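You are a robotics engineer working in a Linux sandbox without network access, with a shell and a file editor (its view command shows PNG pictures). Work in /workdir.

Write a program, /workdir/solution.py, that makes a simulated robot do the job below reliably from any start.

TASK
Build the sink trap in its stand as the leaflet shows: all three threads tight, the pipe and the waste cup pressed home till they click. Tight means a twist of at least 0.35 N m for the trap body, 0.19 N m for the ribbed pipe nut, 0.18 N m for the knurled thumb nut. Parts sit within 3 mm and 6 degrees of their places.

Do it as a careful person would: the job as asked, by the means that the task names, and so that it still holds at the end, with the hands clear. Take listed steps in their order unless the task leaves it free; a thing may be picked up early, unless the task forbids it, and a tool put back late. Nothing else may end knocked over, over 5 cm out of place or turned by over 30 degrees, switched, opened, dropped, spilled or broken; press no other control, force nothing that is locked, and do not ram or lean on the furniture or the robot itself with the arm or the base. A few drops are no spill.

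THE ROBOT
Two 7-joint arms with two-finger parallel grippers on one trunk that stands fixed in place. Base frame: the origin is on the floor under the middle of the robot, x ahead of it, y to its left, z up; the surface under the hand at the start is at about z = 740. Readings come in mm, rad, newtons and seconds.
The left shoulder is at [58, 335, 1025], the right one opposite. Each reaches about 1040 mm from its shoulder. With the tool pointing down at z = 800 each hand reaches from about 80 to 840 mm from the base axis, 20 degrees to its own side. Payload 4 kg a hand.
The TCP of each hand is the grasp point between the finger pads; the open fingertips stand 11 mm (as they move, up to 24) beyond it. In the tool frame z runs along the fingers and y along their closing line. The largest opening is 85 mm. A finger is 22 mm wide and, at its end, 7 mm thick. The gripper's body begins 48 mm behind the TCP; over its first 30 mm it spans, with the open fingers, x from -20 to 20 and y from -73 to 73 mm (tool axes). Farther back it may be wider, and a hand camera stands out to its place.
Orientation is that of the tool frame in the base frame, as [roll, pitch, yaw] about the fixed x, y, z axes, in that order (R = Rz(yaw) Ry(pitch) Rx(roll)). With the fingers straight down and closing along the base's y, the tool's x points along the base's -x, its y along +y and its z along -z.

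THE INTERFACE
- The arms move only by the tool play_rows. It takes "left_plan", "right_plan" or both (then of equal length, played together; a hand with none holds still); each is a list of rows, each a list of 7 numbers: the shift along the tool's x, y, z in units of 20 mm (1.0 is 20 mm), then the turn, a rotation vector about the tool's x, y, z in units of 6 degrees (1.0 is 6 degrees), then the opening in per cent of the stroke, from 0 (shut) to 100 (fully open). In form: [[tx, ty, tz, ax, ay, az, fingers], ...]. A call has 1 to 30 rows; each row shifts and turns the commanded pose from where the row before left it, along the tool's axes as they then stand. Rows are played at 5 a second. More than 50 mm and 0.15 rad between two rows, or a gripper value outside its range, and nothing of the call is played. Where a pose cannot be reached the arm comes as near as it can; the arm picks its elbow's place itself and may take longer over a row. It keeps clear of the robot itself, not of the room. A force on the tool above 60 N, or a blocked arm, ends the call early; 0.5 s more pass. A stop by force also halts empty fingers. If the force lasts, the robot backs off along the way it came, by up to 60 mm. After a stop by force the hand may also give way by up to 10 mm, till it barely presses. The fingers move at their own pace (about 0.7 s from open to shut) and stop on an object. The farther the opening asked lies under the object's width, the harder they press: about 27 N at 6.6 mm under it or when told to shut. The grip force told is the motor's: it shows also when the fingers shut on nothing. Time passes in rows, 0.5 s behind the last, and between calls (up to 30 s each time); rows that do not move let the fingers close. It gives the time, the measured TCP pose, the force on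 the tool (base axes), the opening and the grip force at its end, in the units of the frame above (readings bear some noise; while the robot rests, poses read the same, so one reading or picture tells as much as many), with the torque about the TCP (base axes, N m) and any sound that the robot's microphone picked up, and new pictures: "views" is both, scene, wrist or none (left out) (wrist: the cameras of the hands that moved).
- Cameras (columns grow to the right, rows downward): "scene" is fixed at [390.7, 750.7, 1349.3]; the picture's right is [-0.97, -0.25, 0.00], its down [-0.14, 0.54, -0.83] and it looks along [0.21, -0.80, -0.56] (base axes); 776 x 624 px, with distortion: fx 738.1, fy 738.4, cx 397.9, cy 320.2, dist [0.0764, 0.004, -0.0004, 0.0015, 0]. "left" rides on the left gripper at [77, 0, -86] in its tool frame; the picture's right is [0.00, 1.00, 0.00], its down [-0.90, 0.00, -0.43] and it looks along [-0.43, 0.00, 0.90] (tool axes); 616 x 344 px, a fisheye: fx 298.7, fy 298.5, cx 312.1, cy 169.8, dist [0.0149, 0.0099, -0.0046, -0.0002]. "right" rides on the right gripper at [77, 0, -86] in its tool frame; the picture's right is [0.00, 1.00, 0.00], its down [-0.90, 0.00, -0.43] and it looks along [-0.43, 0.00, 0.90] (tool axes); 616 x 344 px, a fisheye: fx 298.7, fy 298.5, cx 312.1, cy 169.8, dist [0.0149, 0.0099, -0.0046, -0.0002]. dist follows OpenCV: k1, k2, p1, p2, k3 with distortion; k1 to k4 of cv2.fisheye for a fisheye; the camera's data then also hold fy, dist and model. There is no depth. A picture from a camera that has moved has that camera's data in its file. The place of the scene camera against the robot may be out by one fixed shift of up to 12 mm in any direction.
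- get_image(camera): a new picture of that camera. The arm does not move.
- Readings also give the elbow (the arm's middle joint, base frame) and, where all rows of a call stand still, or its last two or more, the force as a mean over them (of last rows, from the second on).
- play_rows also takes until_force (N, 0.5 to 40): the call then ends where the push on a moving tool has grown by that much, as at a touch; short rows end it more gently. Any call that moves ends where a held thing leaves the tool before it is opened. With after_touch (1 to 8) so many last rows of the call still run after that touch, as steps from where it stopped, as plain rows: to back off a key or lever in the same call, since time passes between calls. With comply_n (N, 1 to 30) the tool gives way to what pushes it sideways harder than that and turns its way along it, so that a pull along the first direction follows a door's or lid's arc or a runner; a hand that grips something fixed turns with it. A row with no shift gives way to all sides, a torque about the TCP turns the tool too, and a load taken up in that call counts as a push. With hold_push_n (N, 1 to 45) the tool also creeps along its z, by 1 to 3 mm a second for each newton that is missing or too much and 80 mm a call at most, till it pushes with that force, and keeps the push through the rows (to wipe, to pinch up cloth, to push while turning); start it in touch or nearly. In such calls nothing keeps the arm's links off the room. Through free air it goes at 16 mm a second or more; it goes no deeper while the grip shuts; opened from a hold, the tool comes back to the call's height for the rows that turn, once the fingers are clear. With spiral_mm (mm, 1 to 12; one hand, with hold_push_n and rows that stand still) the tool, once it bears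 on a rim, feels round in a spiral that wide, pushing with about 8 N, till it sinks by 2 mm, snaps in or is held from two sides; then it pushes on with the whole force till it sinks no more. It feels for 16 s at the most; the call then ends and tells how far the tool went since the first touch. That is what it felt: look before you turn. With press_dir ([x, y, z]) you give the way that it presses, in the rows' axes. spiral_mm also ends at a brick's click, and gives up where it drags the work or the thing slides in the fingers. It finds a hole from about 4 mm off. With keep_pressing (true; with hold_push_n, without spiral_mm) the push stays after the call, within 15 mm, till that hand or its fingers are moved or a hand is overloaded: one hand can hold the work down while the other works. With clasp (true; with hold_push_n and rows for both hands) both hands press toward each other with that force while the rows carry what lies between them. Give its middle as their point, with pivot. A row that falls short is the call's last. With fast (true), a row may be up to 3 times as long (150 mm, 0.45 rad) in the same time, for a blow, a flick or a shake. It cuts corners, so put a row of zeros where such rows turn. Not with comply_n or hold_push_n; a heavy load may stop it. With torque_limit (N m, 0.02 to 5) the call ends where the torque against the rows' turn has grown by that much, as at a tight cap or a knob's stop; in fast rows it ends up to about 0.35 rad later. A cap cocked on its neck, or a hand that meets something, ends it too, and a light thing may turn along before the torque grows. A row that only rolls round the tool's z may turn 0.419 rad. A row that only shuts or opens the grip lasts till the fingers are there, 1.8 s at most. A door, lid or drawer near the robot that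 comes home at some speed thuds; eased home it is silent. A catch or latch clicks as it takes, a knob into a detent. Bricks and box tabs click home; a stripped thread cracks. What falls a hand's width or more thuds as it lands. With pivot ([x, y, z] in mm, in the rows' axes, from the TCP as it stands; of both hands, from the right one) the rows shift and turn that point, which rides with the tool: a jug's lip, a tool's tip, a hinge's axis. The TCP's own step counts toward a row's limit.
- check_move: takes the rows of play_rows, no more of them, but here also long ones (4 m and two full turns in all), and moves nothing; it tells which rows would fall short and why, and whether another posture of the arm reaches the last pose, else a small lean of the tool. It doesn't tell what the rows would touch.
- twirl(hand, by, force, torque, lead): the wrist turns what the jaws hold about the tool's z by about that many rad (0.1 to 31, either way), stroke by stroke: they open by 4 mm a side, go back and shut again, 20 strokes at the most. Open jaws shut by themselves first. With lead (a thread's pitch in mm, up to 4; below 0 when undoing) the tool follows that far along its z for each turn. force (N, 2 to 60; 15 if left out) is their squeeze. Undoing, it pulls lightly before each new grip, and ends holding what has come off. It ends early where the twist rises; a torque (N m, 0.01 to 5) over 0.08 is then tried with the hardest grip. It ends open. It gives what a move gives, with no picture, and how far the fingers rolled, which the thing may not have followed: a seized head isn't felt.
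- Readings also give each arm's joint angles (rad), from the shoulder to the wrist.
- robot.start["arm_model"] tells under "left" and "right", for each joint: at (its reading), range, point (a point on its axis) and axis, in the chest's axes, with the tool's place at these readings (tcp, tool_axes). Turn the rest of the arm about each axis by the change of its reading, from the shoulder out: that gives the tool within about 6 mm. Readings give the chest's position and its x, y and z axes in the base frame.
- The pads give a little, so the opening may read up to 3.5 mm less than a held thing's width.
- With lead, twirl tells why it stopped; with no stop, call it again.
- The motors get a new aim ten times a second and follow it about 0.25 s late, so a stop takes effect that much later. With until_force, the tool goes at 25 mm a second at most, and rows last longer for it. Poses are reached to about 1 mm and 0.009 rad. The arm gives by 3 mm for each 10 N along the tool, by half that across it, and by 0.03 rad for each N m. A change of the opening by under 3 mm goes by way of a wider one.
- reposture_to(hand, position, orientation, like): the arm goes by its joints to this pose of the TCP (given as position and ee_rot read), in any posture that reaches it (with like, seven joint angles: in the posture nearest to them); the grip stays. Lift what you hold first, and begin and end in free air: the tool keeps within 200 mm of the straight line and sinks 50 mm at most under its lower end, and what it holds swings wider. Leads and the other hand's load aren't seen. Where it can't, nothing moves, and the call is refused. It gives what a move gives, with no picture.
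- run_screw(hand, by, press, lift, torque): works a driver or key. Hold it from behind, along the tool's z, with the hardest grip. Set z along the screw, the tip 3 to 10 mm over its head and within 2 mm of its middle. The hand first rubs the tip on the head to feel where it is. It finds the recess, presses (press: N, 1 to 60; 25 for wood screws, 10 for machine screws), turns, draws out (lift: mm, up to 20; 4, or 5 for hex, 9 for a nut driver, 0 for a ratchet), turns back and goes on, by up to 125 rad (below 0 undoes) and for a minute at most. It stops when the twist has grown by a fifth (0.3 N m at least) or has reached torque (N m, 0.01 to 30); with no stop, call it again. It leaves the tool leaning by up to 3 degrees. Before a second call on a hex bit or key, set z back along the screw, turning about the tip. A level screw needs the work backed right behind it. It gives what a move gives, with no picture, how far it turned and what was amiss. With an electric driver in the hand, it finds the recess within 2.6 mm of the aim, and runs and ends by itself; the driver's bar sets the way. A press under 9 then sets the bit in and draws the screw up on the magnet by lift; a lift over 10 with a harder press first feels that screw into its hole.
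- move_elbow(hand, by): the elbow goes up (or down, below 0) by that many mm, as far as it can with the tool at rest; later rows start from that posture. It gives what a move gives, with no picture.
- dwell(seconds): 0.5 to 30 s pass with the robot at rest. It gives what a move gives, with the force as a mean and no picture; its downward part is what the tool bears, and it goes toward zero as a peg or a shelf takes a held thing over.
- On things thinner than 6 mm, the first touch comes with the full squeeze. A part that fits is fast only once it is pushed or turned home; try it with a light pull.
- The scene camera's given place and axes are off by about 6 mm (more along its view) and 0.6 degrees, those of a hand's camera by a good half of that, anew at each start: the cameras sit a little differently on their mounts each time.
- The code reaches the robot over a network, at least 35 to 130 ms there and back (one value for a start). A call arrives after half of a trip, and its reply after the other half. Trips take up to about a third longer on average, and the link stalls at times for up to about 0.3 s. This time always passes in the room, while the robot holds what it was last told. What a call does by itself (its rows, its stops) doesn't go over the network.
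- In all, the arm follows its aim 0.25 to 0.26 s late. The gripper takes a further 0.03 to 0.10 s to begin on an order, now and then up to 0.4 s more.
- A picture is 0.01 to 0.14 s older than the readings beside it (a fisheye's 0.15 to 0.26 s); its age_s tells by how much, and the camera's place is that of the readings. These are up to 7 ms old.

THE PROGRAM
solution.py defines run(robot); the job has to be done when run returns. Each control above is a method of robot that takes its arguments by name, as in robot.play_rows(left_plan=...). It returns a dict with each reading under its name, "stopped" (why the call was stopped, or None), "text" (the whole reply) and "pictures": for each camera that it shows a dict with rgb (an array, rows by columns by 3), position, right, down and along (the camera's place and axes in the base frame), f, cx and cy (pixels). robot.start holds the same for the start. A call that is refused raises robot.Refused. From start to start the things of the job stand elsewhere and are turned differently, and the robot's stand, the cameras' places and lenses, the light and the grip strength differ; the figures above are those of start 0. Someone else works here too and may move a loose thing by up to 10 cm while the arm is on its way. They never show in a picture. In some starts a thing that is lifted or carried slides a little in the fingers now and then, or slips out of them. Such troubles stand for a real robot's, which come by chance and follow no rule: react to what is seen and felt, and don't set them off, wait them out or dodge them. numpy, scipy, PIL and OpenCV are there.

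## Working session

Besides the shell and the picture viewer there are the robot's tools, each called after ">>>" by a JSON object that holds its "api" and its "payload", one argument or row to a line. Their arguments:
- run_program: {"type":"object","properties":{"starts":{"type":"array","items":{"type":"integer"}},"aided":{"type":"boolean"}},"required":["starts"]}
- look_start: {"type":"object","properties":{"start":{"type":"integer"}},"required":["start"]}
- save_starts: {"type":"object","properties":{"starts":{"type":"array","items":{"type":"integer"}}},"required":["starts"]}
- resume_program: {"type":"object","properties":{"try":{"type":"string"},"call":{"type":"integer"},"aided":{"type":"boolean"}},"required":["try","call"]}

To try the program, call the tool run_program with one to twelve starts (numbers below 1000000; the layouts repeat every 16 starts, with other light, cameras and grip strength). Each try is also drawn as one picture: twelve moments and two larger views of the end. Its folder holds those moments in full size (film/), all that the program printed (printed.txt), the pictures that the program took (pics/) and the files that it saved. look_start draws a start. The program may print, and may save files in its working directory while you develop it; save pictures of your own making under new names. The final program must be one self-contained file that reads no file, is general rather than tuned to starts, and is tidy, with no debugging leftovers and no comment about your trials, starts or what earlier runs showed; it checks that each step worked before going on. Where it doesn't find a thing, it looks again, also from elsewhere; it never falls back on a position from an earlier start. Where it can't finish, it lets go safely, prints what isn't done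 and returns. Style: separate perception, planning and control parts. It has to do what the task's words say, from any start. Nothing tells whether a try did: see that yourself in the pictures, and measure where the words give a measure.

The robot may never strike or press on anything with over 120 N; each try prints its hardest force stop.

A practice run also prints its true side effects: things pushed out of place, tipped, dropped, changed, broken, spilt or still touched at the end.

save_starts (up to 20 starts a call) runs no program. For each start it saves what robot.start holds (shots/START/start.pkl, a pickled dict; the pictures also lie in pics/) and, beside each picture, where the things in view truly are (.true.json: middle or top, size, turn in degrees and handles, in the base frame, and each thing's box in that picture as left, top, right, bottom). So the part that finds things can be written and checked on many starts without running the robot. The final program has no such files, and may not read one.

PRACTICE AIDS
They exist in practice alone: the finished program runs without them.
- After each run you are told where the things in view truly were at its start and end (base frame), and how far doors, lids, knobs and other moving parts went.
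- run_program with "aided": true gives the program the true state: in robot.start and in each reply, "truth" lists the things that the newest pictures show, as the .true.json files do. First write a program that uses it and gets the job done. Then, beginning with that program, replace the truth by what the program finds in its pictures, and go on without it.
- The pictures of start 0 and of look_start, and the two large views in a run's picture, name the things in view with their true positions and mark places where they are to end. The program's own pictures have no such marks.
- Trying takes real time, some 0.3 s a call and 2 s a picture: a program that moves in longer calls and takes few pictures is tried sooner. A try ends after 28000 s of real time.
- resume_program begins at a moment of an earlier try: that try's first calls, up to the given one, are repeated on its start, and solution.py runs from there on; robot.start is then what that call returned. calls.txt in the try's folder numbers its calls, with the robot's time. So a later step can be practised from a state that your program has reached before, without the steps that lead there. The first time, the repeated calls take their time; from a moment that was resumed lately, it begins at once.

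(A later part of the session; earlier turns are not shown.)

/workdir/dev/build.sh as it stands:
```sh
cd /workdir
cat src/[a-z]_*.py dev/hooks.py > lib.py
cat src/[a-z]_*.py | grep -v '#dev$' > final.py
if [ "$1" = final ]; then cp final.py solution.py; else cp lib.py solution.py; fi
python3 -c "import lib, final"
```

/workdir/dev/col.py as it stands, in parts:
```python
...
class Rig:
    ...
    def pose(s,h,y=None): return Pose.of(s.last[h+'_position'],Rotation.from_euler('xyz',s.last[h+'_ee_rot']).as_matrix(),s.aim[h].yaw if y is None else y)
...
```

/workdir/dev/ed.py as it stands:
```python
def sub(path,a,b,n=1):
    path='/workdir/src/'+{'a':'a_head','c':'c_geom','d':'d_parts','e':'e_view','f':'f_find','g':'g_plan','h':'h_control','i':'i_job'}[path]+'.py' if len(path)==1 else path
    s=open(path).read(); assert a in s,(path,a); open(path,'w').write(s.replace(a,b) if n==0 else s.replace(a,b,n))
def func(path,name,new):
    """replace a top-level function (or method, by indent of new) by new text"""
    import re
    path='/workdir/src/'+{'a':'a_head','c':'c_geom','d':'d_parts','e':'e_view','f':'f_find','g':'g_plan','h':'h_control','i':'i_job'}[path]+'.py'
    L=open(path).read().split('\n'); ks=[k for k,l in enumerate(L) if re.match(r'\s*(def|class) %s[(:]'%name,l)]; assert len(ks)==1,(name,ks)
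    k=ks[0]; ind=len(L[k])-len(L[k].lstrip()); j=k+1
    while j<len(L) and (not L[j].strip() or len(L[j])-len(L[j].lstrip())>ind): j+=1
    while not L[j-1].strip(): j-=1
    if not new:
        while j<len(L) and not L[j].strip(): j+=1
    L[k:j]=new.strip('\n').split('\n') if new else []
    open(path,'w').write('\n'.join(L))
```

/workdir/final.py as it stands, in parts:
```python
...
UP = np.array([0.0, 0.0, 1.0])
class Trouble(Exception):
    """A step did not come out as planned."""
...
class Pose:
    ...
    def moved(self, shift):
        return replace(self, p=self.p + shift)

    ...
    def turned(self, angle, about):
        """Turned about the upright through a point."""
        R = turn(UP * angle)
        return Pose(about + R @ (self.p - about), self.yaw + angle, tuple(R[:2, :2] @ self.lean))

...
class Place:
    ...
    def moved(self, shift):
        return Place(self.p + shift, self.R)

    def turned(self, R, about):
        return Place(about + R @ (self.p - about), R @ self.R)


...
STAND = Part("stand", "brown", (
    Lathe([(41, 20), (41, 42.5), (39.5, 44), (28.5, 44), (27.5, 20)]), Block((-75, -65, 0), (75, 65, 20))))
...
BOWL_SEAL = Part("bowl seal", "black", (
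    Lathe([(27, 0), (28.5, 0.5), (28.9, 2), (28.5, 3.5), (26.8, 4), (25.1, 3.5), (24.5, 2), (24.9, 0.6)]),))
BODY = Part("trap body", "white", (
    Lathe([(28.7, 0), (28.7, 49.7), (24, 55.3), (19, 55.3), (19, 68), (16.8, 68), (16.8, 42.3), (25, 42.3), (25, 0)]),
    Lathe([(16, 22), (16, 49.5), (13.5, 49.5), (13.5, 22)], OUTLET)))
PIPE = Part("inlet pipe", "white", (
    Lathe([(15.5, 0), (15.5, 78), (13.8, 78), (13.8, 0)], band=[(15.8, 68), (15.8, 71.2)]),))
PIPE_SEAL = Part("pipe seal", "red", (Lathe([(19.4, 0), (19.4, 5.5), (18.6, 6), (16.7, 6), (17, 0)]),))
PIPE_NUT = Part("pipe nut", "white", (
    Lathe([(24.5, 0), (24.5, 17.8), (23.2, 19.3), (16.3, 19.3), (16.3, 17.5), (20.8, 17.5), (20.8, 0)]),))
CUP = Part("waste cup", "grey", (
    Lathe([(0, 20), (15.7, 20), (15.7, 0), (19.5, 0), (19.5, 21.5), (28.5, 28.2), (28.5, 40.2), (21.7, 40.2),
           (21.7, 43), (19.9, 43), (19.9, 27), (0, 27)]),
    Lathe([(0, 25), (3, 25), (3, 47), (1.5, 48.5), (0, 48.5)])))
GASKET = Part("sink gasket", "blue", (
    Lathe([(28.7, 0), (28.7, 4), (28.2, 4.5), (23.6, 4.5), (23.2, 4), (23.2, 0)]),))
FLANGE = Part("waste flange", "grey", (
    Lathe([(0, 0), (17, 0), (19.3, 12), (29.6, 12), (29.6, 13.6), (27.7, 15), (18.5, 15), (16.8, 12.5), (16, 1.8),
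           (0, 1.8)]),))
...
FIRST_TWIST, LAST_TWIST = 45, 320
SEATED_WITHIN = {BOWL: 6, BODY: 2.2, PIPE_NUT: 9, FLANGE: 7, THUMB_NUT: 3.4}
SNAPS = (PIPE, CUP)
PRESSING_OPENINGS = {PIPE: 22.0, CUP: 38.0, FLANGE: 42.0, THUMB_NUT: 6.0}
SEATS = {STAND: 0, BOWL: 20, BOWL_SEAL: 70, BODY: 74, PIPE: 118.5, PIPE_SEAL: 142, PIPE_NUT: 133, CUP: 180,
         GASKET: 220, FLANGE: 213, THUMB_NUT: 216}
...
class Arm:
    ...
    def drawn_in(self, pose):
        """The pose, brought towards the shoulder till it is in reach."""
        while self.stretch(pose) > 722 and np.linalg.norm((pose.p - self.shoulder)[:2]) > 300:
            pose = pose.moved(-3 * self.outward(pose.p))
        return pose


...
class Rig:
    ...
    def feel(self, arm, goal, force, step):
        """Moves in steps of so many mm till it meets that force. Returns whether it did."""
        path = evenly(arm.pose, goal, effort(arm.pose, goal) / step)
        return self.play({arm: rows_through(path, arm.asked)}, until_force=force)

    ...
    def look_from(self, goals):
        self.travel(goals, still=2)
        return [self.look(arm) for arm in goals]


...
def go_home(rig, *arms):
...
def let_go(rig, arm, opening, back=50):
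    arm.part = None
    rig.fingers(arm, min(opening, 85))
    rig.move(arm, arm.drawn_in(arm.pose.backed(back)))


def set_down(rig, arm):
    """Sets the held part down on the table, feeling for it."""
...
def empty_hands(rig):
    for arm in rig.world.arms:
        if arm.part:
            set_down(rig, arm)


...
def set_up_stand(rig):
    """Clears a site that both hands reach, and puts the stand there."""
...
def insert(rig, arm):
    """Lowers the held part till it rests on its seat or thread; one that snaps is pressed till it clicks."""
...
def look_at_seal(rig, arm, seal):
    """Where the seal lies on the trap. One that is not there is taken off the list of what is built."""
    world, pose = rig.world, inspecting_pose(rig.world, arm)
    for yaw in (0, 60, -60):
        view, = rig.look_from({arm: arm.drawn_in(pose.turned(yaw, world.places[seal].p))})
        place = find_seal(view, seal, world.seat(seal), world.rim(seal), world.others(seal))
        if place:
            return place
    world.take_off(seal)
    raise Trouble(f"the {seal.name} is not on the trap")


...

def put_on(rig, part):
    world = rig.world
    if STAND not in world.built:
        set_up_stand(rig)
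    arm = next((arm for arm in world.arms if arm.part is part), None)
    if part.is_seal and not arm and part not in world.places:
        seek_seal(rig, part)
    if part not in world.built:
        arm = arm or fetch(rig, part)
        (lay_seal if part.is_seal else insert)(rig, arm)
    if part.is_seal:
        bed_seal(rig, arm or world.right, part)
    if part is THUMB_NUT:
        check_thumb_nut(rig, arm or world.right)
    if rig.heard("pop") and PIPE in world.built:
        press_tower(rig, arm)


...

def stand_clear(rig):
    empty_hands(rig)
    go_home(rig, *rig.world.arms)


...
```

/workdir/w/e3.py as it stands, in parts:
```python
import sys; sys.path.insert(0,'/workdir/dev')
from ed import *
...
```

```bash
cd /workdir; grep -h "inserted.*body" runs/*/printed.txt | sed 's/.*gap //' | awk '{print $1}' | sort -n | tr '\n' ' '; echo; grep -h -B3 -A6 "inserted.*body gap [2-9]\." runs/*/printed.txt | cut -c1-220 | head -30; grep -n "def take_off" -B14 -A12 src/g_plan.py; grep -n "^class World" -A16 src/g_plan.py; grep -n "^GOES_ON" -A3 src/*.py; grep -n "^BODY\b" -A6 src/d_parts.py;  grep -n "^BOWL\b" -A6 src/d_parts.py; grep -n "def feel" -A16 src/h_control.py; grep -n "def play" -A32 src/h_control.py; cat runs/070_start174/printed.txt | cut -c1-150 | head -20; cat runs/070_start164/printed.txt | cut -c1-150
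```

```text
185-
186-    def nearer_arm(self, part):
187-        return self.left if self.places[part].p[1] > 0 else self.right
188-
189-    def shift_tower(self, part, place):
190-        """Takes in a new sighting of a built part: all that is built goes with it."""
191-        shift = (place.p - self.places[part].p) * (1, 1, 0)
192-        self.places.update({other: self.places[other].moved(shift) for other in self.built})
193-        self.places[part] = replace(self.places[part], R=turn(UP * place.yaw))
194-
195-    def add(self, part, place):
196-        self.places[part] = place
197-        self.built.append(part)
198-
199:    def take_off(self, part, place=None):
200-        """Notes that a part is not built in after all, and where it lies if that is known."""
201-        self.built.remove(part)
202-        del self.places[part]
203-        if place:
204-            self.places[part] = place
205-
206-    def seat(self, part):
207-        """Where the part belongs, over the one that it goes on."""
208-        below = self.places[GOES_ON[part]]
209-        return Place(np.array([*below.at(GOES_ON[part].height)[:2], self.places[STAND].p[2] + SEATS[part]]))
210-
211-    def turning_left(self, part):
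168:class World:
169-    """The room, the parts as last seen, those already built up, and the arms."""
170-
171-    def __init__(self):
172-        self.left, self.right = self.arms = Arm("left", 1), Arm("right", -1)
173-        self.room, self.places, self.built = None, {}, []
174-        self.site, self.failed_grasps = None, []
175-
176-    def others(self, *parts):
177-        return [(part, place) for part, place in self.places.items() if part not in parts]
178-
179-    def surroundings(self):
180-        """The room, with the stand's plate as a thing to lie on once it is set up."""
181-        return replace(self.room, stand=self.places[STAND]) if self.built else self.room
182-
183-    def other(self, arm):
184-        return self.left if arm is self.right else self.right
src/g_plan.py:65:GOES_ON = {BOWL: STAND, BOWL_SEAL: BOWL, BODY: BOWL, PIPE: BODY, PIPE_SEAL: PIPE, PIPE_NUT: PIPE, CUP: PIPE,
src/g_plan.py-66-           GASKET: CUP, FLANGE: CUP, THUMB_NUT: FLANGE}
src/g_plan.py-67-
src/g_plan.py-68-
61:BODY = Part("trap body", "white", (
62-    Lathe([(28.7, 0), (28.7, 49.7), (24, 55.3), (19, 55.3), (19, 68), (16.8, 68), (16.8, 42.3), (25, 42.3), (25, 0)]),
63-    Lathe([(16, 22), (16, 49.5), (13.5, 49.5), (13.5, 22)], OUTLET)))
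64-PIPE = Part("inlet pipe", "white", (
65-    Lathe([(15.5, 0), (15.5, 78), (13.8, 78), (13.8, 0)], band=[(15.8, 68), (15.8, 71.2)]),))
66-PIPE_SEAL = Part("pipe seal", "red", (Lathe([(19.4, 0), (19.4, 5.5), (18.6, 6), (16.7, 6), (17, 0)]),))
67-PIPE_NUT = Part("pipe nut", "white", (
56:BOWL = Part("bowl", "white", (
57-    Lathe([(0, 0), (24, 0), (27, 3), (27, 41), (29.7, 44.7), (29.7, 50), (24, 50), (24, 60.5), (22.5, 62),
58-           (20.4, 62), (20.4, 5), (0, 5)]),))
59-BOWL_SEAL = Part("bowl seal", "black", (
60-    Lathe([(27, 0), (28.5, 0.5), (28.9, 2), (28.5, 3.5), (26.8, 4), (25.1, 3.5), (24.5, 2), (24.9, 0.6)]),))
61-BODY = Part("trap body", "white", (
62-    Lathe([(28.7, 0), (28.7, 49.7), (24, 55.3), (19, 55.3), (19, 68), (16.8, 68), (16.8, 42.3), (25, 42.3), (25, 0)]),
171:    def feel(self, arm, goal, force, step):
172-        """Moves in steps of so many mm till it meets that force. Returns whether it did."""
173-        path = evenly(arm.pose, goal, effort(arm.pose, goal) / step)
174-        return self.play({arm: rows_through(path, arm.asked)}, until_force=force)
175-
176-    def fingers(self, arm, opening):
177-        """Opens or shuts the fingers; how far they came tells whether they hold anything."""
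178-        arm.asked = opening
179-        self.note(self.robot.play_rows(**{f"{arm.name}_plan": [row_between(arm.pose, arm.pose, opening)]}))
180-
181-    def close_in_stages(self, arm, widths, rise=0.0):
182-        """Closes through these openings, drawing back so that the fingertips stay level or rise by so much."""
183-        poses = [arm.pose.backed(finger_reach(width) - finger_reach(widths[0]) + up)
184-                 for width, up in zip(widths, np.linspace(0, rise, len(widths)))]
185-        arm.asked = widths[-1]
186-        self.play({arm: [row_between(a, b, width) for a, b, width in zip(poses[:1] + poses, poses, widths)]})
187-
63:    def play(self, plans, **options):
64-        """Plays each arm's rows. Returns whether one of the options' limits stopped them."""
65-        count = max(len(rows) for rows in plans.values())
66-        plans = {f"{arm.name}_plan": rows + [[0.0] * 6 + rows[-1][6:]] * (count - len(rows))
67-                 for arm, rows in plans.items()}
68-        for first in range(0, count, 30):
69-            stopped = self.note(self.robot.play_rows(
70-                **{name: rows[first:first + 30] for name, rows in plans.items()}, **options))["stopped"] or ""
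71-            for arm in self.world.arms:
72-                if arm.part and ("left the tool" in stopped or arm.opening < GRIPS[arm.part].width / 3):
73-                    name, arm.part = arm.part.name, None
74-                    raise Trouble(f"the {name} left the fingers")
75-            if stopped and "asked" not in stopped:
76-                raise Trouble(f"a move was stopped: {stopped}")
77-            if stopped:
78-                return True
79-        return False
80-
81-    def follow(self, ways, still=0):
82-        """Moves arms through their lists of poses, and rests for so many rows.
83-
84-        Before an elbow would swing far out or come near a wall, the move is broken off to bring that elbow in.
85-        """
86-        paths = {arm: eased(arm.pose, way) + [way[-1]] * still for arm, way in ways.items()}
87-        while paths:
88-            count = min(self.safe_rows(arm, path) for arm, path in paths.items())
89-            self.play({arm: rows_through(path[:count + 1], arm.asked) for arm, path in paths.items()})
90-            paths = {arm: path[count:] for arm, path in paths.items() if path[count + 1:]}
91-
92-    def safe_rows(self, arm, path):
93-        """How many rows of the path may be played now, once the elbow has been brought in if that is called for."""
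94-        count = self.rows_within(arm, path, arm.ELBOW_ROOM, arm.ELBOW_SWING)
95-        if count < 4:
While trying to put on the trap body: the bowl is not where it was built.
While trying to put on the trap body: the bowl is not where it was built.
While trying to put on the trap body: the bowl is not where it was built.
While trying to put on the trap body: the bowl is not where it was built.
While trying to put on the trap body: the bowl is not where it was built.
While trying to put on the trap body: the bowl is not where it was built.
While trying to put on the trap body: the bowl is not where it was built.
While trying to take the hands clear: a move was stopped: stopped in row 3 (left hand): the force on the tool passed its limit at 64 N (the readings a
While trying to take the hands clear: a hand did not get to its goal.
While trying to take the hands clear: a move was stopped: stopped in row 2 (left hand): the force on the tool passed its limit at 76 N (the readings a
While trying to take the hands clear: a move was stopped: stopped in row 3 (left hand): the force on the tool passed its limit at 65 N (the readings a
While trying to take the hands clear: a move was stopped: stopped in row 3 (left hand): the force on the tool passed its limit at 65 N (the readings a
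While trying to take the hands clear: a move was stopped: stopped in row 3 (left hand): the force on the tool passed its limit at 67 N (the readings a
While trying to take the hands clear: a move was stopped: stopped in row 3 (left hand): the force on the tool passed its limit at 62 N (the readings a
Not done: put on the trap body; tighten the trap body; turn the outlet along the stand; put on the inlet pipe; put on the pipe seal; put on the pipe n
While trying to put on the pipe seal: the pipe seal was not gripped well.
While trying to put on the pipe nut: the pipe nut does not go in.
While trying to put on the pipe nut: the pipe nut does not go in.
While trying to put on the pipe nut: the pipe nut does not go in.
While trying to put on the pipe nut: the pipe nut does not go in.
The trap is built.
```

```bash
cd /workdir; grep -h "inserted" runs/*/printed.txt | head -3; grep -h "inserted" runs/*/printed.txt | grep -i "body" | head -3;  grep -hc "inserted" runs/*/printed.txt | sort | uniq -c | head; grep -rh "inserted" runs w --include=*.txt --include=*.log 2>/dev/null | grep -i body | sed 's/.*gap //' | awk '{print $1}' | sort -n | tr '\n' ' '; echo; grep -n "^SEATS" -A3 src/*.py; grep -n "^def trace" -A8 src/*.py dev/hooks.py; grep -n "def find_tower" -A22 src/i_job.py; grep -n "def let_go" -A14 src/i_job.py; ls runs/070_start164/pics | grep -E "^35[0-9]"; sed -n 1,40p dev/data.py | head -50
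```

```text
    194 0
-0.1 0.3 0.3 0.4 0.4 0.4 0.5 0.5 0.5 0.5 0.5 0.6 0.6 0.7 0.7 0.7 0.7 0.7 0.8 0.8 0.8 0.8 0.9 0.9 0.9 1.0 1.0 1.0 1.0 1.0 1.0 1.0 1.0 1.1 1.1 1.2 1.2 1.2 1.2 1.3 1.3 1.3 1.4 1.4 1.5 1.5 1.5 1.5 1.6 1.8 2.2 
src/g_plan.py:63:SEATS = {STAND: 0, BOWL: 20, BOWL_SEAL: 70, BODY: 74, PIPE: 118.5, PIPE_SEAL: 142, PIPE_NUT: 133, CUP: 180,
src/g_plan.py-64-         GASKET: 220, FLANGE: 213, THUMB_NUT: 216}
src/g_plan.py-65-GOES_ON = {BOWL: STAND, BOWL_SEAL: BOWL, BODY: BOWL, PIPE: BODY, PIPE_SEAL: PIPE, PIPE_NUT: PIPE, CUP: PIPE,
src/g_plan.py-66-           GASKET: CUP, FLANGE: CUP, THUMB_NUT: FLANGE}
dev/hooks.py:12:def trace(*a):
dev/hooks.py-13-    if DEV.live: print('%4.0f #%d' % (DEV.rig.reply['time'] if DEV.rig else 0, DEV.calls), *a, file=DEV.out, flush=True)
dev/hooks.py-14-    elif os.environ.get('TRACE'): print(*a)
dev/hooks.py-15-def truly(part):
dev/hooks.py-16-    t = DEV.truth.get(TRUE_NAMES[part])
dev/hooks.py-17-    return '' if not t else 'T(%.0f %.0f z%.0f-%.0f t%d y%.0f)' % (*true_middle(part)[:2], *t['foot_top_z'], t['tilt'], t['yaw'])
dev/hooks.py-18-def true_middle(part):
dev/hooks.py-19-    t = DEV.truth[TRUE_NAMES[part]]; c = np.array(t['centre'], float)
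dev/hooks.py-20-    return c - heading(t['yaw']) * 10.5 if part is BODY else c
92:def find_tower(rig):
93-    """Looks for the stand over the whole table. An empty one that has been moved has to be set up anew."""
94-    world = rig.world
95-    stand = find_parts(survey(rig), world.room, [STAND], world.others(*world.built)).get(STAND)
96-    if stand and world.built == [STAND] and np.linalg.norm(stand.p - world.site.p) > 10:
97-        world.places[STAND], world.built = stand, []
98-    elif stand:
99-        world.shift_tower(STAND, stand)
100-        world.site = replace(world.site, p=world.places[STAND].p)
101-
102-
103-# ---------------------------------------------------------------- the job: taking and setting down
104-
105-def go_home(rig, *arms):
106-    for arm in arms:
107-        if np.linalg.norm(arm.pose.lean) > 70:
108-            rig.travel({arm: arm.level})
109-            rig.reposture(arm, arm.home)
110-    away = {arm: arm.home for arm in arms if effort(arm.pose, arm.home) > 15}
111-    if away:
112-        rig.travel(away)
113-
114-
181:def let_go(rig, arm, opening, back=50):
182-    arm.part = None
183-    rig.fingers(arm, min(opening, 85))
184-    rig.move(arm, arm.drawn_in(arm.pose.backed(back)))
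185-
186-
187-def set_down(rig, arm):
188-    """Sets the held part down on the table, feeling for it."""
189-    world, part = rig.world, arm.part
190-    for height in (35, 8):
191-        grasp = replace(arm.grasp, hold=arm.hold)
192-        plans = (plan_setting_down(world, grasp, rig.can_reach, drop) for drop in (0, 6, 14))
193-        pose = next(filter(None, plans), None) or plan_lowering(world, arm)
194-        trace("set down", part.name, pose)  #dev
195-        if pose is None:
358_right.json
358_right.png
import pickle,cv2,numpy as np
def load(run):
    L=pickle.load(open(f'/workdir/runs/{run}/log.pkl','rb'))
    for e in L: e['pic']['rgb']=cv2.imdecode(e['pic']['rgb'],1)
    return L
def mont(ims,cols,path,scale=1):
    h=max(i.shape[0] for i in ims); w=max(i.shape[1] for i in ims); rows=-(-len(ims)//cols)
    M=np.zeros((rows*h,cols*w,3),np.uint8)
    for k,i in enumerate(ims): M[k//cols*h:k//cols*h+i.shape[0],k%cols*w:k%cols*w+i.shape[1]]=i
    if scale!=1: M=cv2.resize(M,None,fx=scale,fy=scale,interpolation=cv2.INTER_CUBIC if scale>1 else cv2.INTER_AREA)
    cv2.imwrite(path,M[:,:,::-1])
import sys,json; sys.path.insert(0,'/workdir')
from lib import *
np.set_printoptions(precision=2,suppress=True,linewidth=200)
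NAMES={'trap stand':STAND,'trap bowl':BOWL,'bowl seal':BOWL_SEAL,'trap body':BODY,'inlet pipe':PIPE,'pipe seal':PIPE_SEAL,'ribbed pipe nut':PIPE_NUT,'waste cup':CUP,'sink gasket':GASKET,'steel waste flange':FLANGE,'knurled thumb nut':THUMB_NUT}
def view(e,mounts):
    h=e['cam']; r=e['rep']
    return View(e['pic'],mounts[h],Place(np.array(r[h+'_position'],float),Rotation.from_euler('xyz',r[h+'_ee_rot']).as_matrix()),r[h+'_opening'])
def fview(png,mount,opening=85):
    d=json.load(open(png[:-4]+'.json')); d['rgb']=cv2.imread(png)[:,:,::-1]
    C=Rotation.from_matrix(np.array([d['right'],d['down'],d['along']]).T).as_matrix(); a=np.radians(25.4)
    R=C@np.array([[0,1,0],[-np.cos(a),0,-np.sin(a)],[-np.sin(a),0,np.cos(a)]])
    return View(d,mount,Place(np.array(d['position'])-R@[77,0,-86],R),opening)
def tplace(t):
    P=NAMES[t['name']]; c=np.array(t['centre'],float); R=turn(UP*t['yaw'])
    if P is BODY: c=c-heading(t['yaw'])*10.5
    return Place(c-UP*t['size'][2]/2,R)
def overlay(v,items,zoom=4,box=None,half=60):
    c=v.project(items[0][0].middle(items[0][1])) if box is None else np.array(box,float)
    o=np.rint(c).astype(int)-half
    im=cv2.warpAffine(v.rgb.astype(np.uint8),np.array([[zoom,0,-o[0]*zoom],[0,zoom,-o[1]*zoom]],float),(int(2*half*zoom),)*2,flags=cv2.INTER_CUBIC)
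    for i,(P,pl) in enumerate(items):
        px=visible_edges(v,P,pl,items[:i]+items[i+1:]).pixels
        for q in (px-o)*zoom: cv2.circle(im,tuple(np.rint(q*16).astype(int)),14,(255,0,255),-1,cv2.LINE_AA,4)
    return im
```

```bash
cd /workdir; cp -r src w/src_070; cat > /tmp/p.py <<'EOF'
import sys; sys.path.insert(0,'/workdir/dev')
from ed import *
sub('g','BODY: 2.2, PIPE_NUT: 9','BODY: 4, PIPE_NUT: 9')
sub('g','SNAPS = (PIPE, CUP)\n','SNAPS = (PIPE, CUP)\nSEAL_UNDER = {BODY: BOWL_SEAL, PIPE_NUT: PIPE_SEAL, FLANGE: GASKET}\n')
sub('g','self.site, self.failed_grasps = None, []','self.site, self.doubted_seal, self.failed_grasps = None, None, []')
sub('i','''    set_down(rig, arm)
    raise Trouble(f"the {part.name} does not go in")''','''    set_down(rig, arm)
    world.doubted_seal = SEAL_UNDER.get(part)
    raise Trouble(f"the {part.name} does not go in")''')
sub('i','''    for yaw in (0, 60, -60):
        view, = rig.look_from({arm: arm.drawn_in(pose.turned(yaw, world.places[seal].p))})''','''    for yaw in (60, -60, 0) if seal is world.doubted_seal else (0, 60, -60):
        view, = rig.look_from({arm: arm.drawn_in(pose.turned(yaw, world.places[seal].p))})''')
sub('i','''def put_on(rig, part):
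    world = rig.world
    if STAND not in world.built:
        set_up_stand(rig)
''','''def put_on(rig, part):
    """Builds the part in. If it would not go in before, the seal under it is seen to first."""
    world = rig.world
    if STAND not in world.built:
        set_up_stand(rig)
    if world.doubted_seal not in (None, part):
        put_on(rig, world.doubted_seal)
        world.doubted_seal = None
''')
sub('i','''def stand_clear(rig):
    empty_hands(rig)
    go_home(rig, *rig.world.arms)
''','''def lower_and_let_go(rig, arm):
    """Lowers the held part straight down till it bears on something, and leaves it there."""
    if not rig.feel(arm, arm.pose.moved(-UP * 120), force=5, step=4):
        raise Trouble(f"the {arm.part.name} cannot be set down")
    let_go(rig, arm, 85)


def stand_clear(rig):
    with suppress(Trouble):
        empty_hands(rig)
    for arm in rig.world.arms:
        if arm.part:
            lower_and_let_go(rig, arm)
    go_home(rig, *rig.world.arms)
''')
EOF
python /tmp/p.py && sh dev/build.sh final; awk 'length>120' final.py; diff w/sol_070.py solution.py; python -c "import solution"
```

```text
1077c1077
< SEATED_WITHIN = {BOWL: 6, BODY: 2.2, PIPE_NUT: 9, FLANGE: 7, THUMB_NUT: 3.4}
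---
> SEATED_WITHIN = {BOWL: 6, BODY: 4, PIPE_NUT: 9, FLANGE: 7, THUMB_NUT: 3.4}
1078a1079
> SEAL_UNDER = {BODY: BOWL_SEAL, PIPE_NUT: PIPE_SEAL, FLANGE: GASKET}
1191c1192
<         self.site, self.failed_grasps = None, []
---
>         self.site, self.doubted_seal, self.failed_grasps = None, None, []
2145a2147
>     world.doubted_seal = SEAL_UNDER.get(part)
2198c2200
<     for yaw in (0, 60, -60):
---
>     for yaw in (60, -60, 0) if seal is world.doubted_seal else (0, 60, -60):
2245a2248
>     """Builds the part in. If it would not go in before, the seal under it is seen to first."""
2248a2252,2254
>     if world.doubted_seal not in (None, part):
>         put_on(rig, world.doubted_seal)
>         world.doubted_seal = None
2455a2462,2468
> def lower_and_let_go(rig, arm):
>     """Lowers the held part straight down till it bears on something, and leaves it there."""
>     if not rig.feel(arm, arm.pose.moved(-UP * 120), force=5, step=4):
>         raise Trouble(f"the {arm.part.name} cannot be set down")
>     let_go(rig, arm, 85)
> 
> 
2457c2470,2474
<     empty_hands(rig)
---
>     with suppress(Trouble):
>         empty_hands(rig)
>     for arm in rig.world.arms:
>         if arm.part:
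>             lower_and_let_go(rig, arm)
```

>>> {"api": "run_program", "payload": {
  "starts": [175,178,180,190]
}}

```text
start 175: the program ran to its end; ended at 1035 s after 532 calls; force stops 0; side effects: none; picture: runs/071_start175/film.png
truly, at the start (base frame, mm): trap stand middle [605.0, -40.0, 769.0], turned -90.0 degrees; trap bowl middle [436.0, -116.0, 776.0], turned -113.0 degrees; bowl seal middle [655.0, 120.0, 756.0], turned -90.0 degrees; pipe seal middle [695.0, -190.0, 757.0], turned -90.0 degrees; sink gasket middle [600.0, -310.0, 756.0], turned -90.0 degrees; steel waste flange middle [487.0, -233.0, 754.0], turned 119.0 degrees; trap body middle [692.0, 322.0, 781.0], turned -4.0 degrees; inlet pipe middle [500.0, 192.0, 786.0], turned -94.0 degrees; ribbed pipe nut middle [597.0, -158.0, 756.0], turned -84.0 degrees; waste cup middle [729.0, -281.0, 771.0], turned 146.0 degrees; knurled thumb nut middle [391.0, 124.0, 756.0], turned -60.0 degrees; green drying board middle [605.0, -40.0, 747.0], turned -90.0 degrees
truly, at the end (base frame, mm): trap stand middle [530.0, -1.0, 769.0], turned -90.0 degrees; trap bowl middle [530.0, -2.0, 798.0], turned -153.0 degrees; bowl seal middle [530.0, -2.0, 819.0], turned -153.0 degrees; pipe seal middle [530.0, -2.0, 892.0], turned -54.0 degrees; sink gasket middle [530.0, -2.0, 970.0], turned -53.0 degrees; steel waste flange middle [531.0, -2.0, 967.0], turned 132.0 degrees; trap body middle [530.0, -12.0, 855.0], turned -92.0 degrees; inlet pipe middle [530.0, -2.0, 904.0], turned -126.0 degrees; ribbed pipe nut middle [530.0, -2.0, 890.0], turned -72.0 degrees; waste cup middle [530.0, -2.0, 951.0], turned 131.0 degrees; knurled thumb nut middle [530.0, -2.0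, 978.0], turned -101.0 degrees; linen tray middle [570.0, 690.0, 754.0], turned -90.0 degrees
The trap is built.

start 178: the program ran to its end; ended at 1074 s after 598 calls; force stops 0; side effects: none; picture: runs/071_start178/film.png
truly, at the start (base frame, mm): trap stand middle [459.0, -188.0, 766.0], turned 70.0 degrees; trap bowl middle [484.0, 186.0, 775.0], turned 117.0 degrees; bowl seal middle [705.0, 170.0, 756.0], turned -90.0 degrees; pipe seal middle [745.0, -140.0, 757.0], turned -90.0 degrees; sink gasket middle [650.0, -260.0, 756.0], turned -90.0 degrees; steel waste flange middle [792.0, -329.0, 754.0], turned 7.0 degrees; trap body middle [693.0, 287.0, 781.0], turned 179.0 degrees; inlet pipe middle [771.0, 134.0, 786.0], turned 50.0 degrees; ribbed pipe nut middle [669.0, -160.0, 756.0], turned 93.0 degrees; waste cup middle [693.0, -358.0, 771.0], turned -171.0 degrees; knurled thumb nut middle [778.0, -201.0, 762.0], turned 53.0 degrees; green drying board middle [655.0, 10.0, 747.0], turned -90.0 degrees
truly, at the end (base frame, mm): trap stand middle [559.0, 0.0, 769.0], turned 90.0 degrees; trap bowl middle [559.0, 1.0, 798.0], turned 50.0 degrees; bowl seal middle [559.0, 1.0, 819.0], turned -164.0 degrees; pipe seal middle [560.0, 1.0, 892.0], turned -19.0 degrees; sink gasket middle [559.0, 1.0, 970.0], turned -62.0 degrees; steel waste flange middle [559.0, 1.0, 967.0], turned 39.0 degrees; trap body middle [559.0, 11.0, 855.0], turned 90.0 degrees; inlet pipe middle [559.0, 1.0, 904.0], turned 35.0 degrees; ribbed pipe nut middle [559.0, 1.0, 890.0], turned 102.0 degrees; waste cup middle [559.0, 1.0, 951.0], turned -171.0 degrees; knurled thumb nut middle [559.0, 1.0, 978.0], turned 58.0 degrees
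The trap is built.

start 180: the program ran to its end; ended at 1082 s after 559 calls; force stops 0; side effects: none; picture: runs/071_start180/film.png
truly, at the start (base frame, mm): trap stand middle [559.0, -165.0, 769.0], turned 84.0 degrees; trap bowl middle [720.0, -40.0, 778.0], turned 6.0 degrees; bowl seal middle [657.0, 127.0, 756.0], turned -91.0 degrees; pipe seal middle [693.0, -183.0, 757.0], turned -91.0 degrees; sink gasket middle [597.0, -302.0, 756.0], turned -91.0 degrees; steel waste flange middle [466.0, -339.0, 754.0], turned -104.0 degrees; trap body middle [540.0, 193.0, 781.0], turned -22.0 degrees; inlet pipe middle [710.0, 230.0, 786.0], turned -153.0 degrees; ribbed pipe nut middle [435.0, 28.0, 754.0], turned 168.0 degrees; waste cup middle [705.0, -390.0, 771.0], turned -22.0 degrees; knurled thumb nut middle [541.0, -368.0, 762.0], turned 70.0 degrees; green drying board middle [605.0, -32.0, 747.0], turned -91.0 degrees
truly, at the end (base frame, mm): trap stand middle [560.0, -1.0, 769.0], turned 90.0 degrees; trap bowl middle [561.0, -1.0, 798.0], turned -43.0 degrees; bowl seal middle [561.0, -2.0, 819.0], turned -155.0 degrees; pipe seal middle [561.0, -1.0, 892.0], turned -58.0 degrees; sink gasket middle [560.0, -1.0, 970.0], turned -66.0 degrees; steel waste flange middle [561.0, -1.0, 967.0], turned -74.0 degrees; trap body middle [561.0, -12.0, 855.0], turned -91.0 degrees; inlet pipe middle [561.0, -1.0, 904.0], turned -170.0 degrees; ribbed pipe nut middle [561.0, -1.0, 890.0], turned 79.0 degrees; waste cup middle [561.0, -1.0, 951.0], turned -52.0 degrees; knurled thumb nut middle [561.0, -1.0, 978.0], turned 85.0 degrees; linen tray middle [570.0, 690.0, 754.0], turned -90.0 degrees
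The trap is built.

start 190: the program ran to its end; ended at 1149 s after 611 calls; force stops 0; side effects: none; picture: runs/071_start190/film.png
truly, at the start (base frame, mm): trap stand middle [637.0, -10.0, 769.0], turned -70.0 degrees; trap bowl middle [492.0, 228.0, 778.0], turned -117.0 degrees; bowl seal middle [655.0, 170.0, 756.0], turned -90.0 degrees; pipe seal middle [695.0, -140.0, 757.0], turned -90.0 degrees; sink gasket middle [600.0, -260.0, 756.0], turned -90.0 degrees; steel waste flange middle [756.0, -259.0, 754.0], turned -99.0 degrees; trap body middle [667.0, 331.0, 781.0], turned -108.0 degrees; inlet pipe middle [742.0, 167.0, 786.0], turned -89.0 degrees; ribbed pipe nut middle [384.0, 13.0, 749.0], turned 30.0 degrees; waste cup middle [622.0, -347.0, 771.0], turned -46.0 degrees; knurled thumb nut middle [394.0, 96.0, 755.0], turned -122.0 degrees; green drying board middle [605.0, 10.0, 747.0], turned -90.0 degrees; sink trap leaflet middle [876.0, 6.0, 873.0], turned -89.0 degrees
truly, at the end (base frame, mm): trap stand middle [530.0, 0.0, 769.0], turned -90.0 degrees; trap bowl middle [530.0, 0.0, 798.0], turned -80.0 degrees; bowl seal middle [530.0, 0.0, 819.0], turned -70.0 degrees; sink gasket middle [531.0, -1.0, 970.0], turned -55.0 degrees; steel waste flange middle [530.0, -1.0, 967.0], turned -65.0 degrees; trap body middle [530.0, -10.0, 855.0], turned -91.0 degrees; inlet pipe middle [530.0, 0.0, 904.0], turned -103.0 degrees; ribbed pipe nut middle [530.0, 0.0, 890.0], turned 16.0 degrees; waste cup middle [530.0, 0.0, 951.0], turned -56.0 degrees; knurled thumb nut middle [530.0, 0.0, 978.0], turned -156.0 degrees
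The trap is built.
```

```bash
cd /workdir; cp solution.py w/sol_071.py; cmp solution.py runs/071_start190/solution.py && echo same; for r in runs/071_start*; do echo $r; cut -c1-160 $r/printed.txt; done; ls runs/071_start190/film
```

```text
same
runs/071_start175
The trap is built.
runs/071_start178
The trap is built.
runs/071_start180
The trap is built.
runs/071_start190
The trap is built.
00_0s.png
01_69s.png
02_97s.png
03_146s.png
04_205s.png
05_288s.png
06_357s.png
07_501s.png
08_691s.png
09_899s.png
10_1001s.png
11_1149s.png
```

View /workdir/runs/071_start190/film.png

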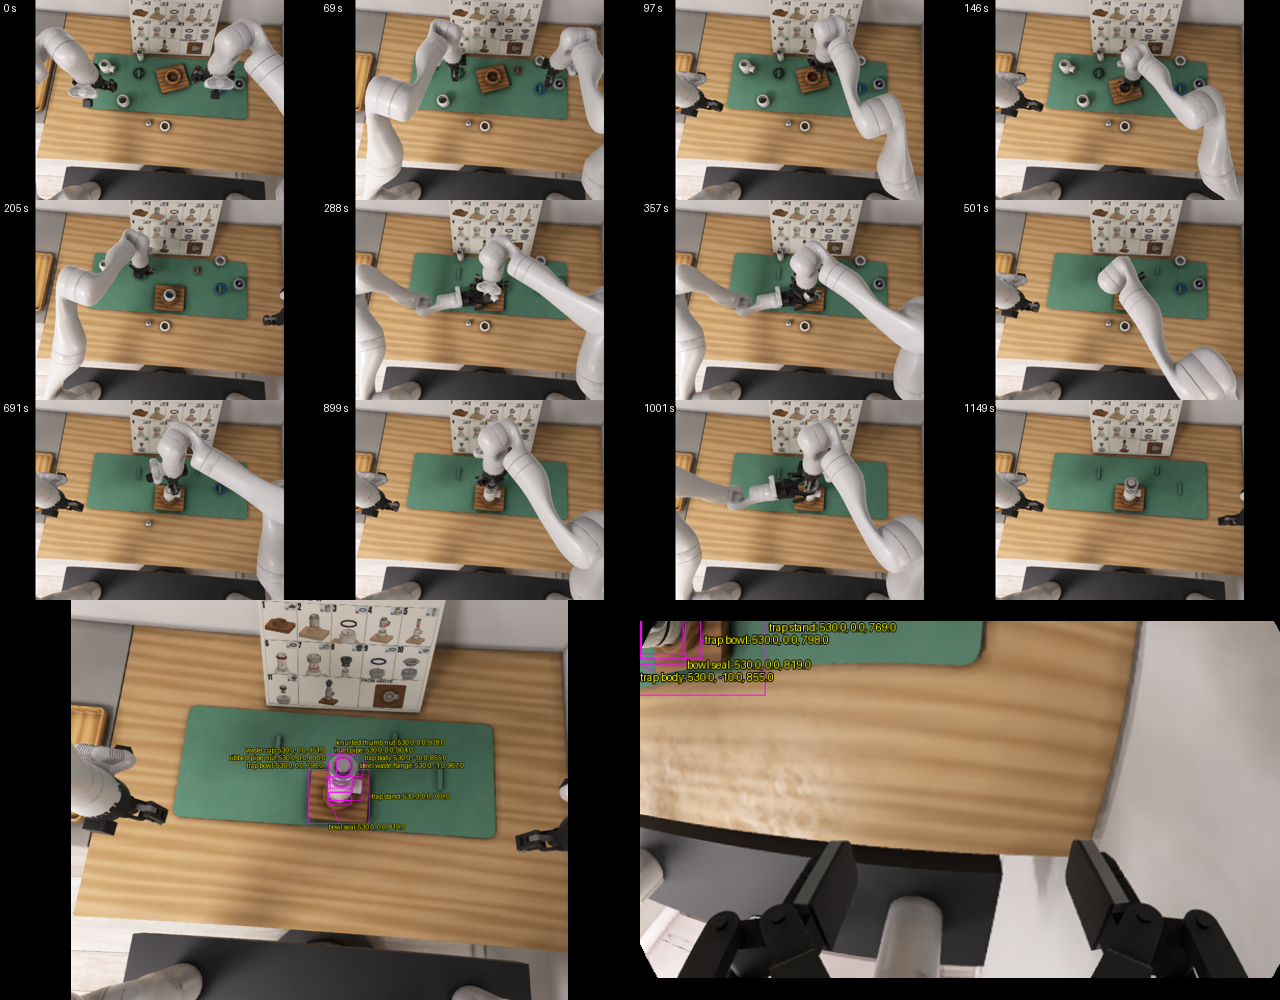

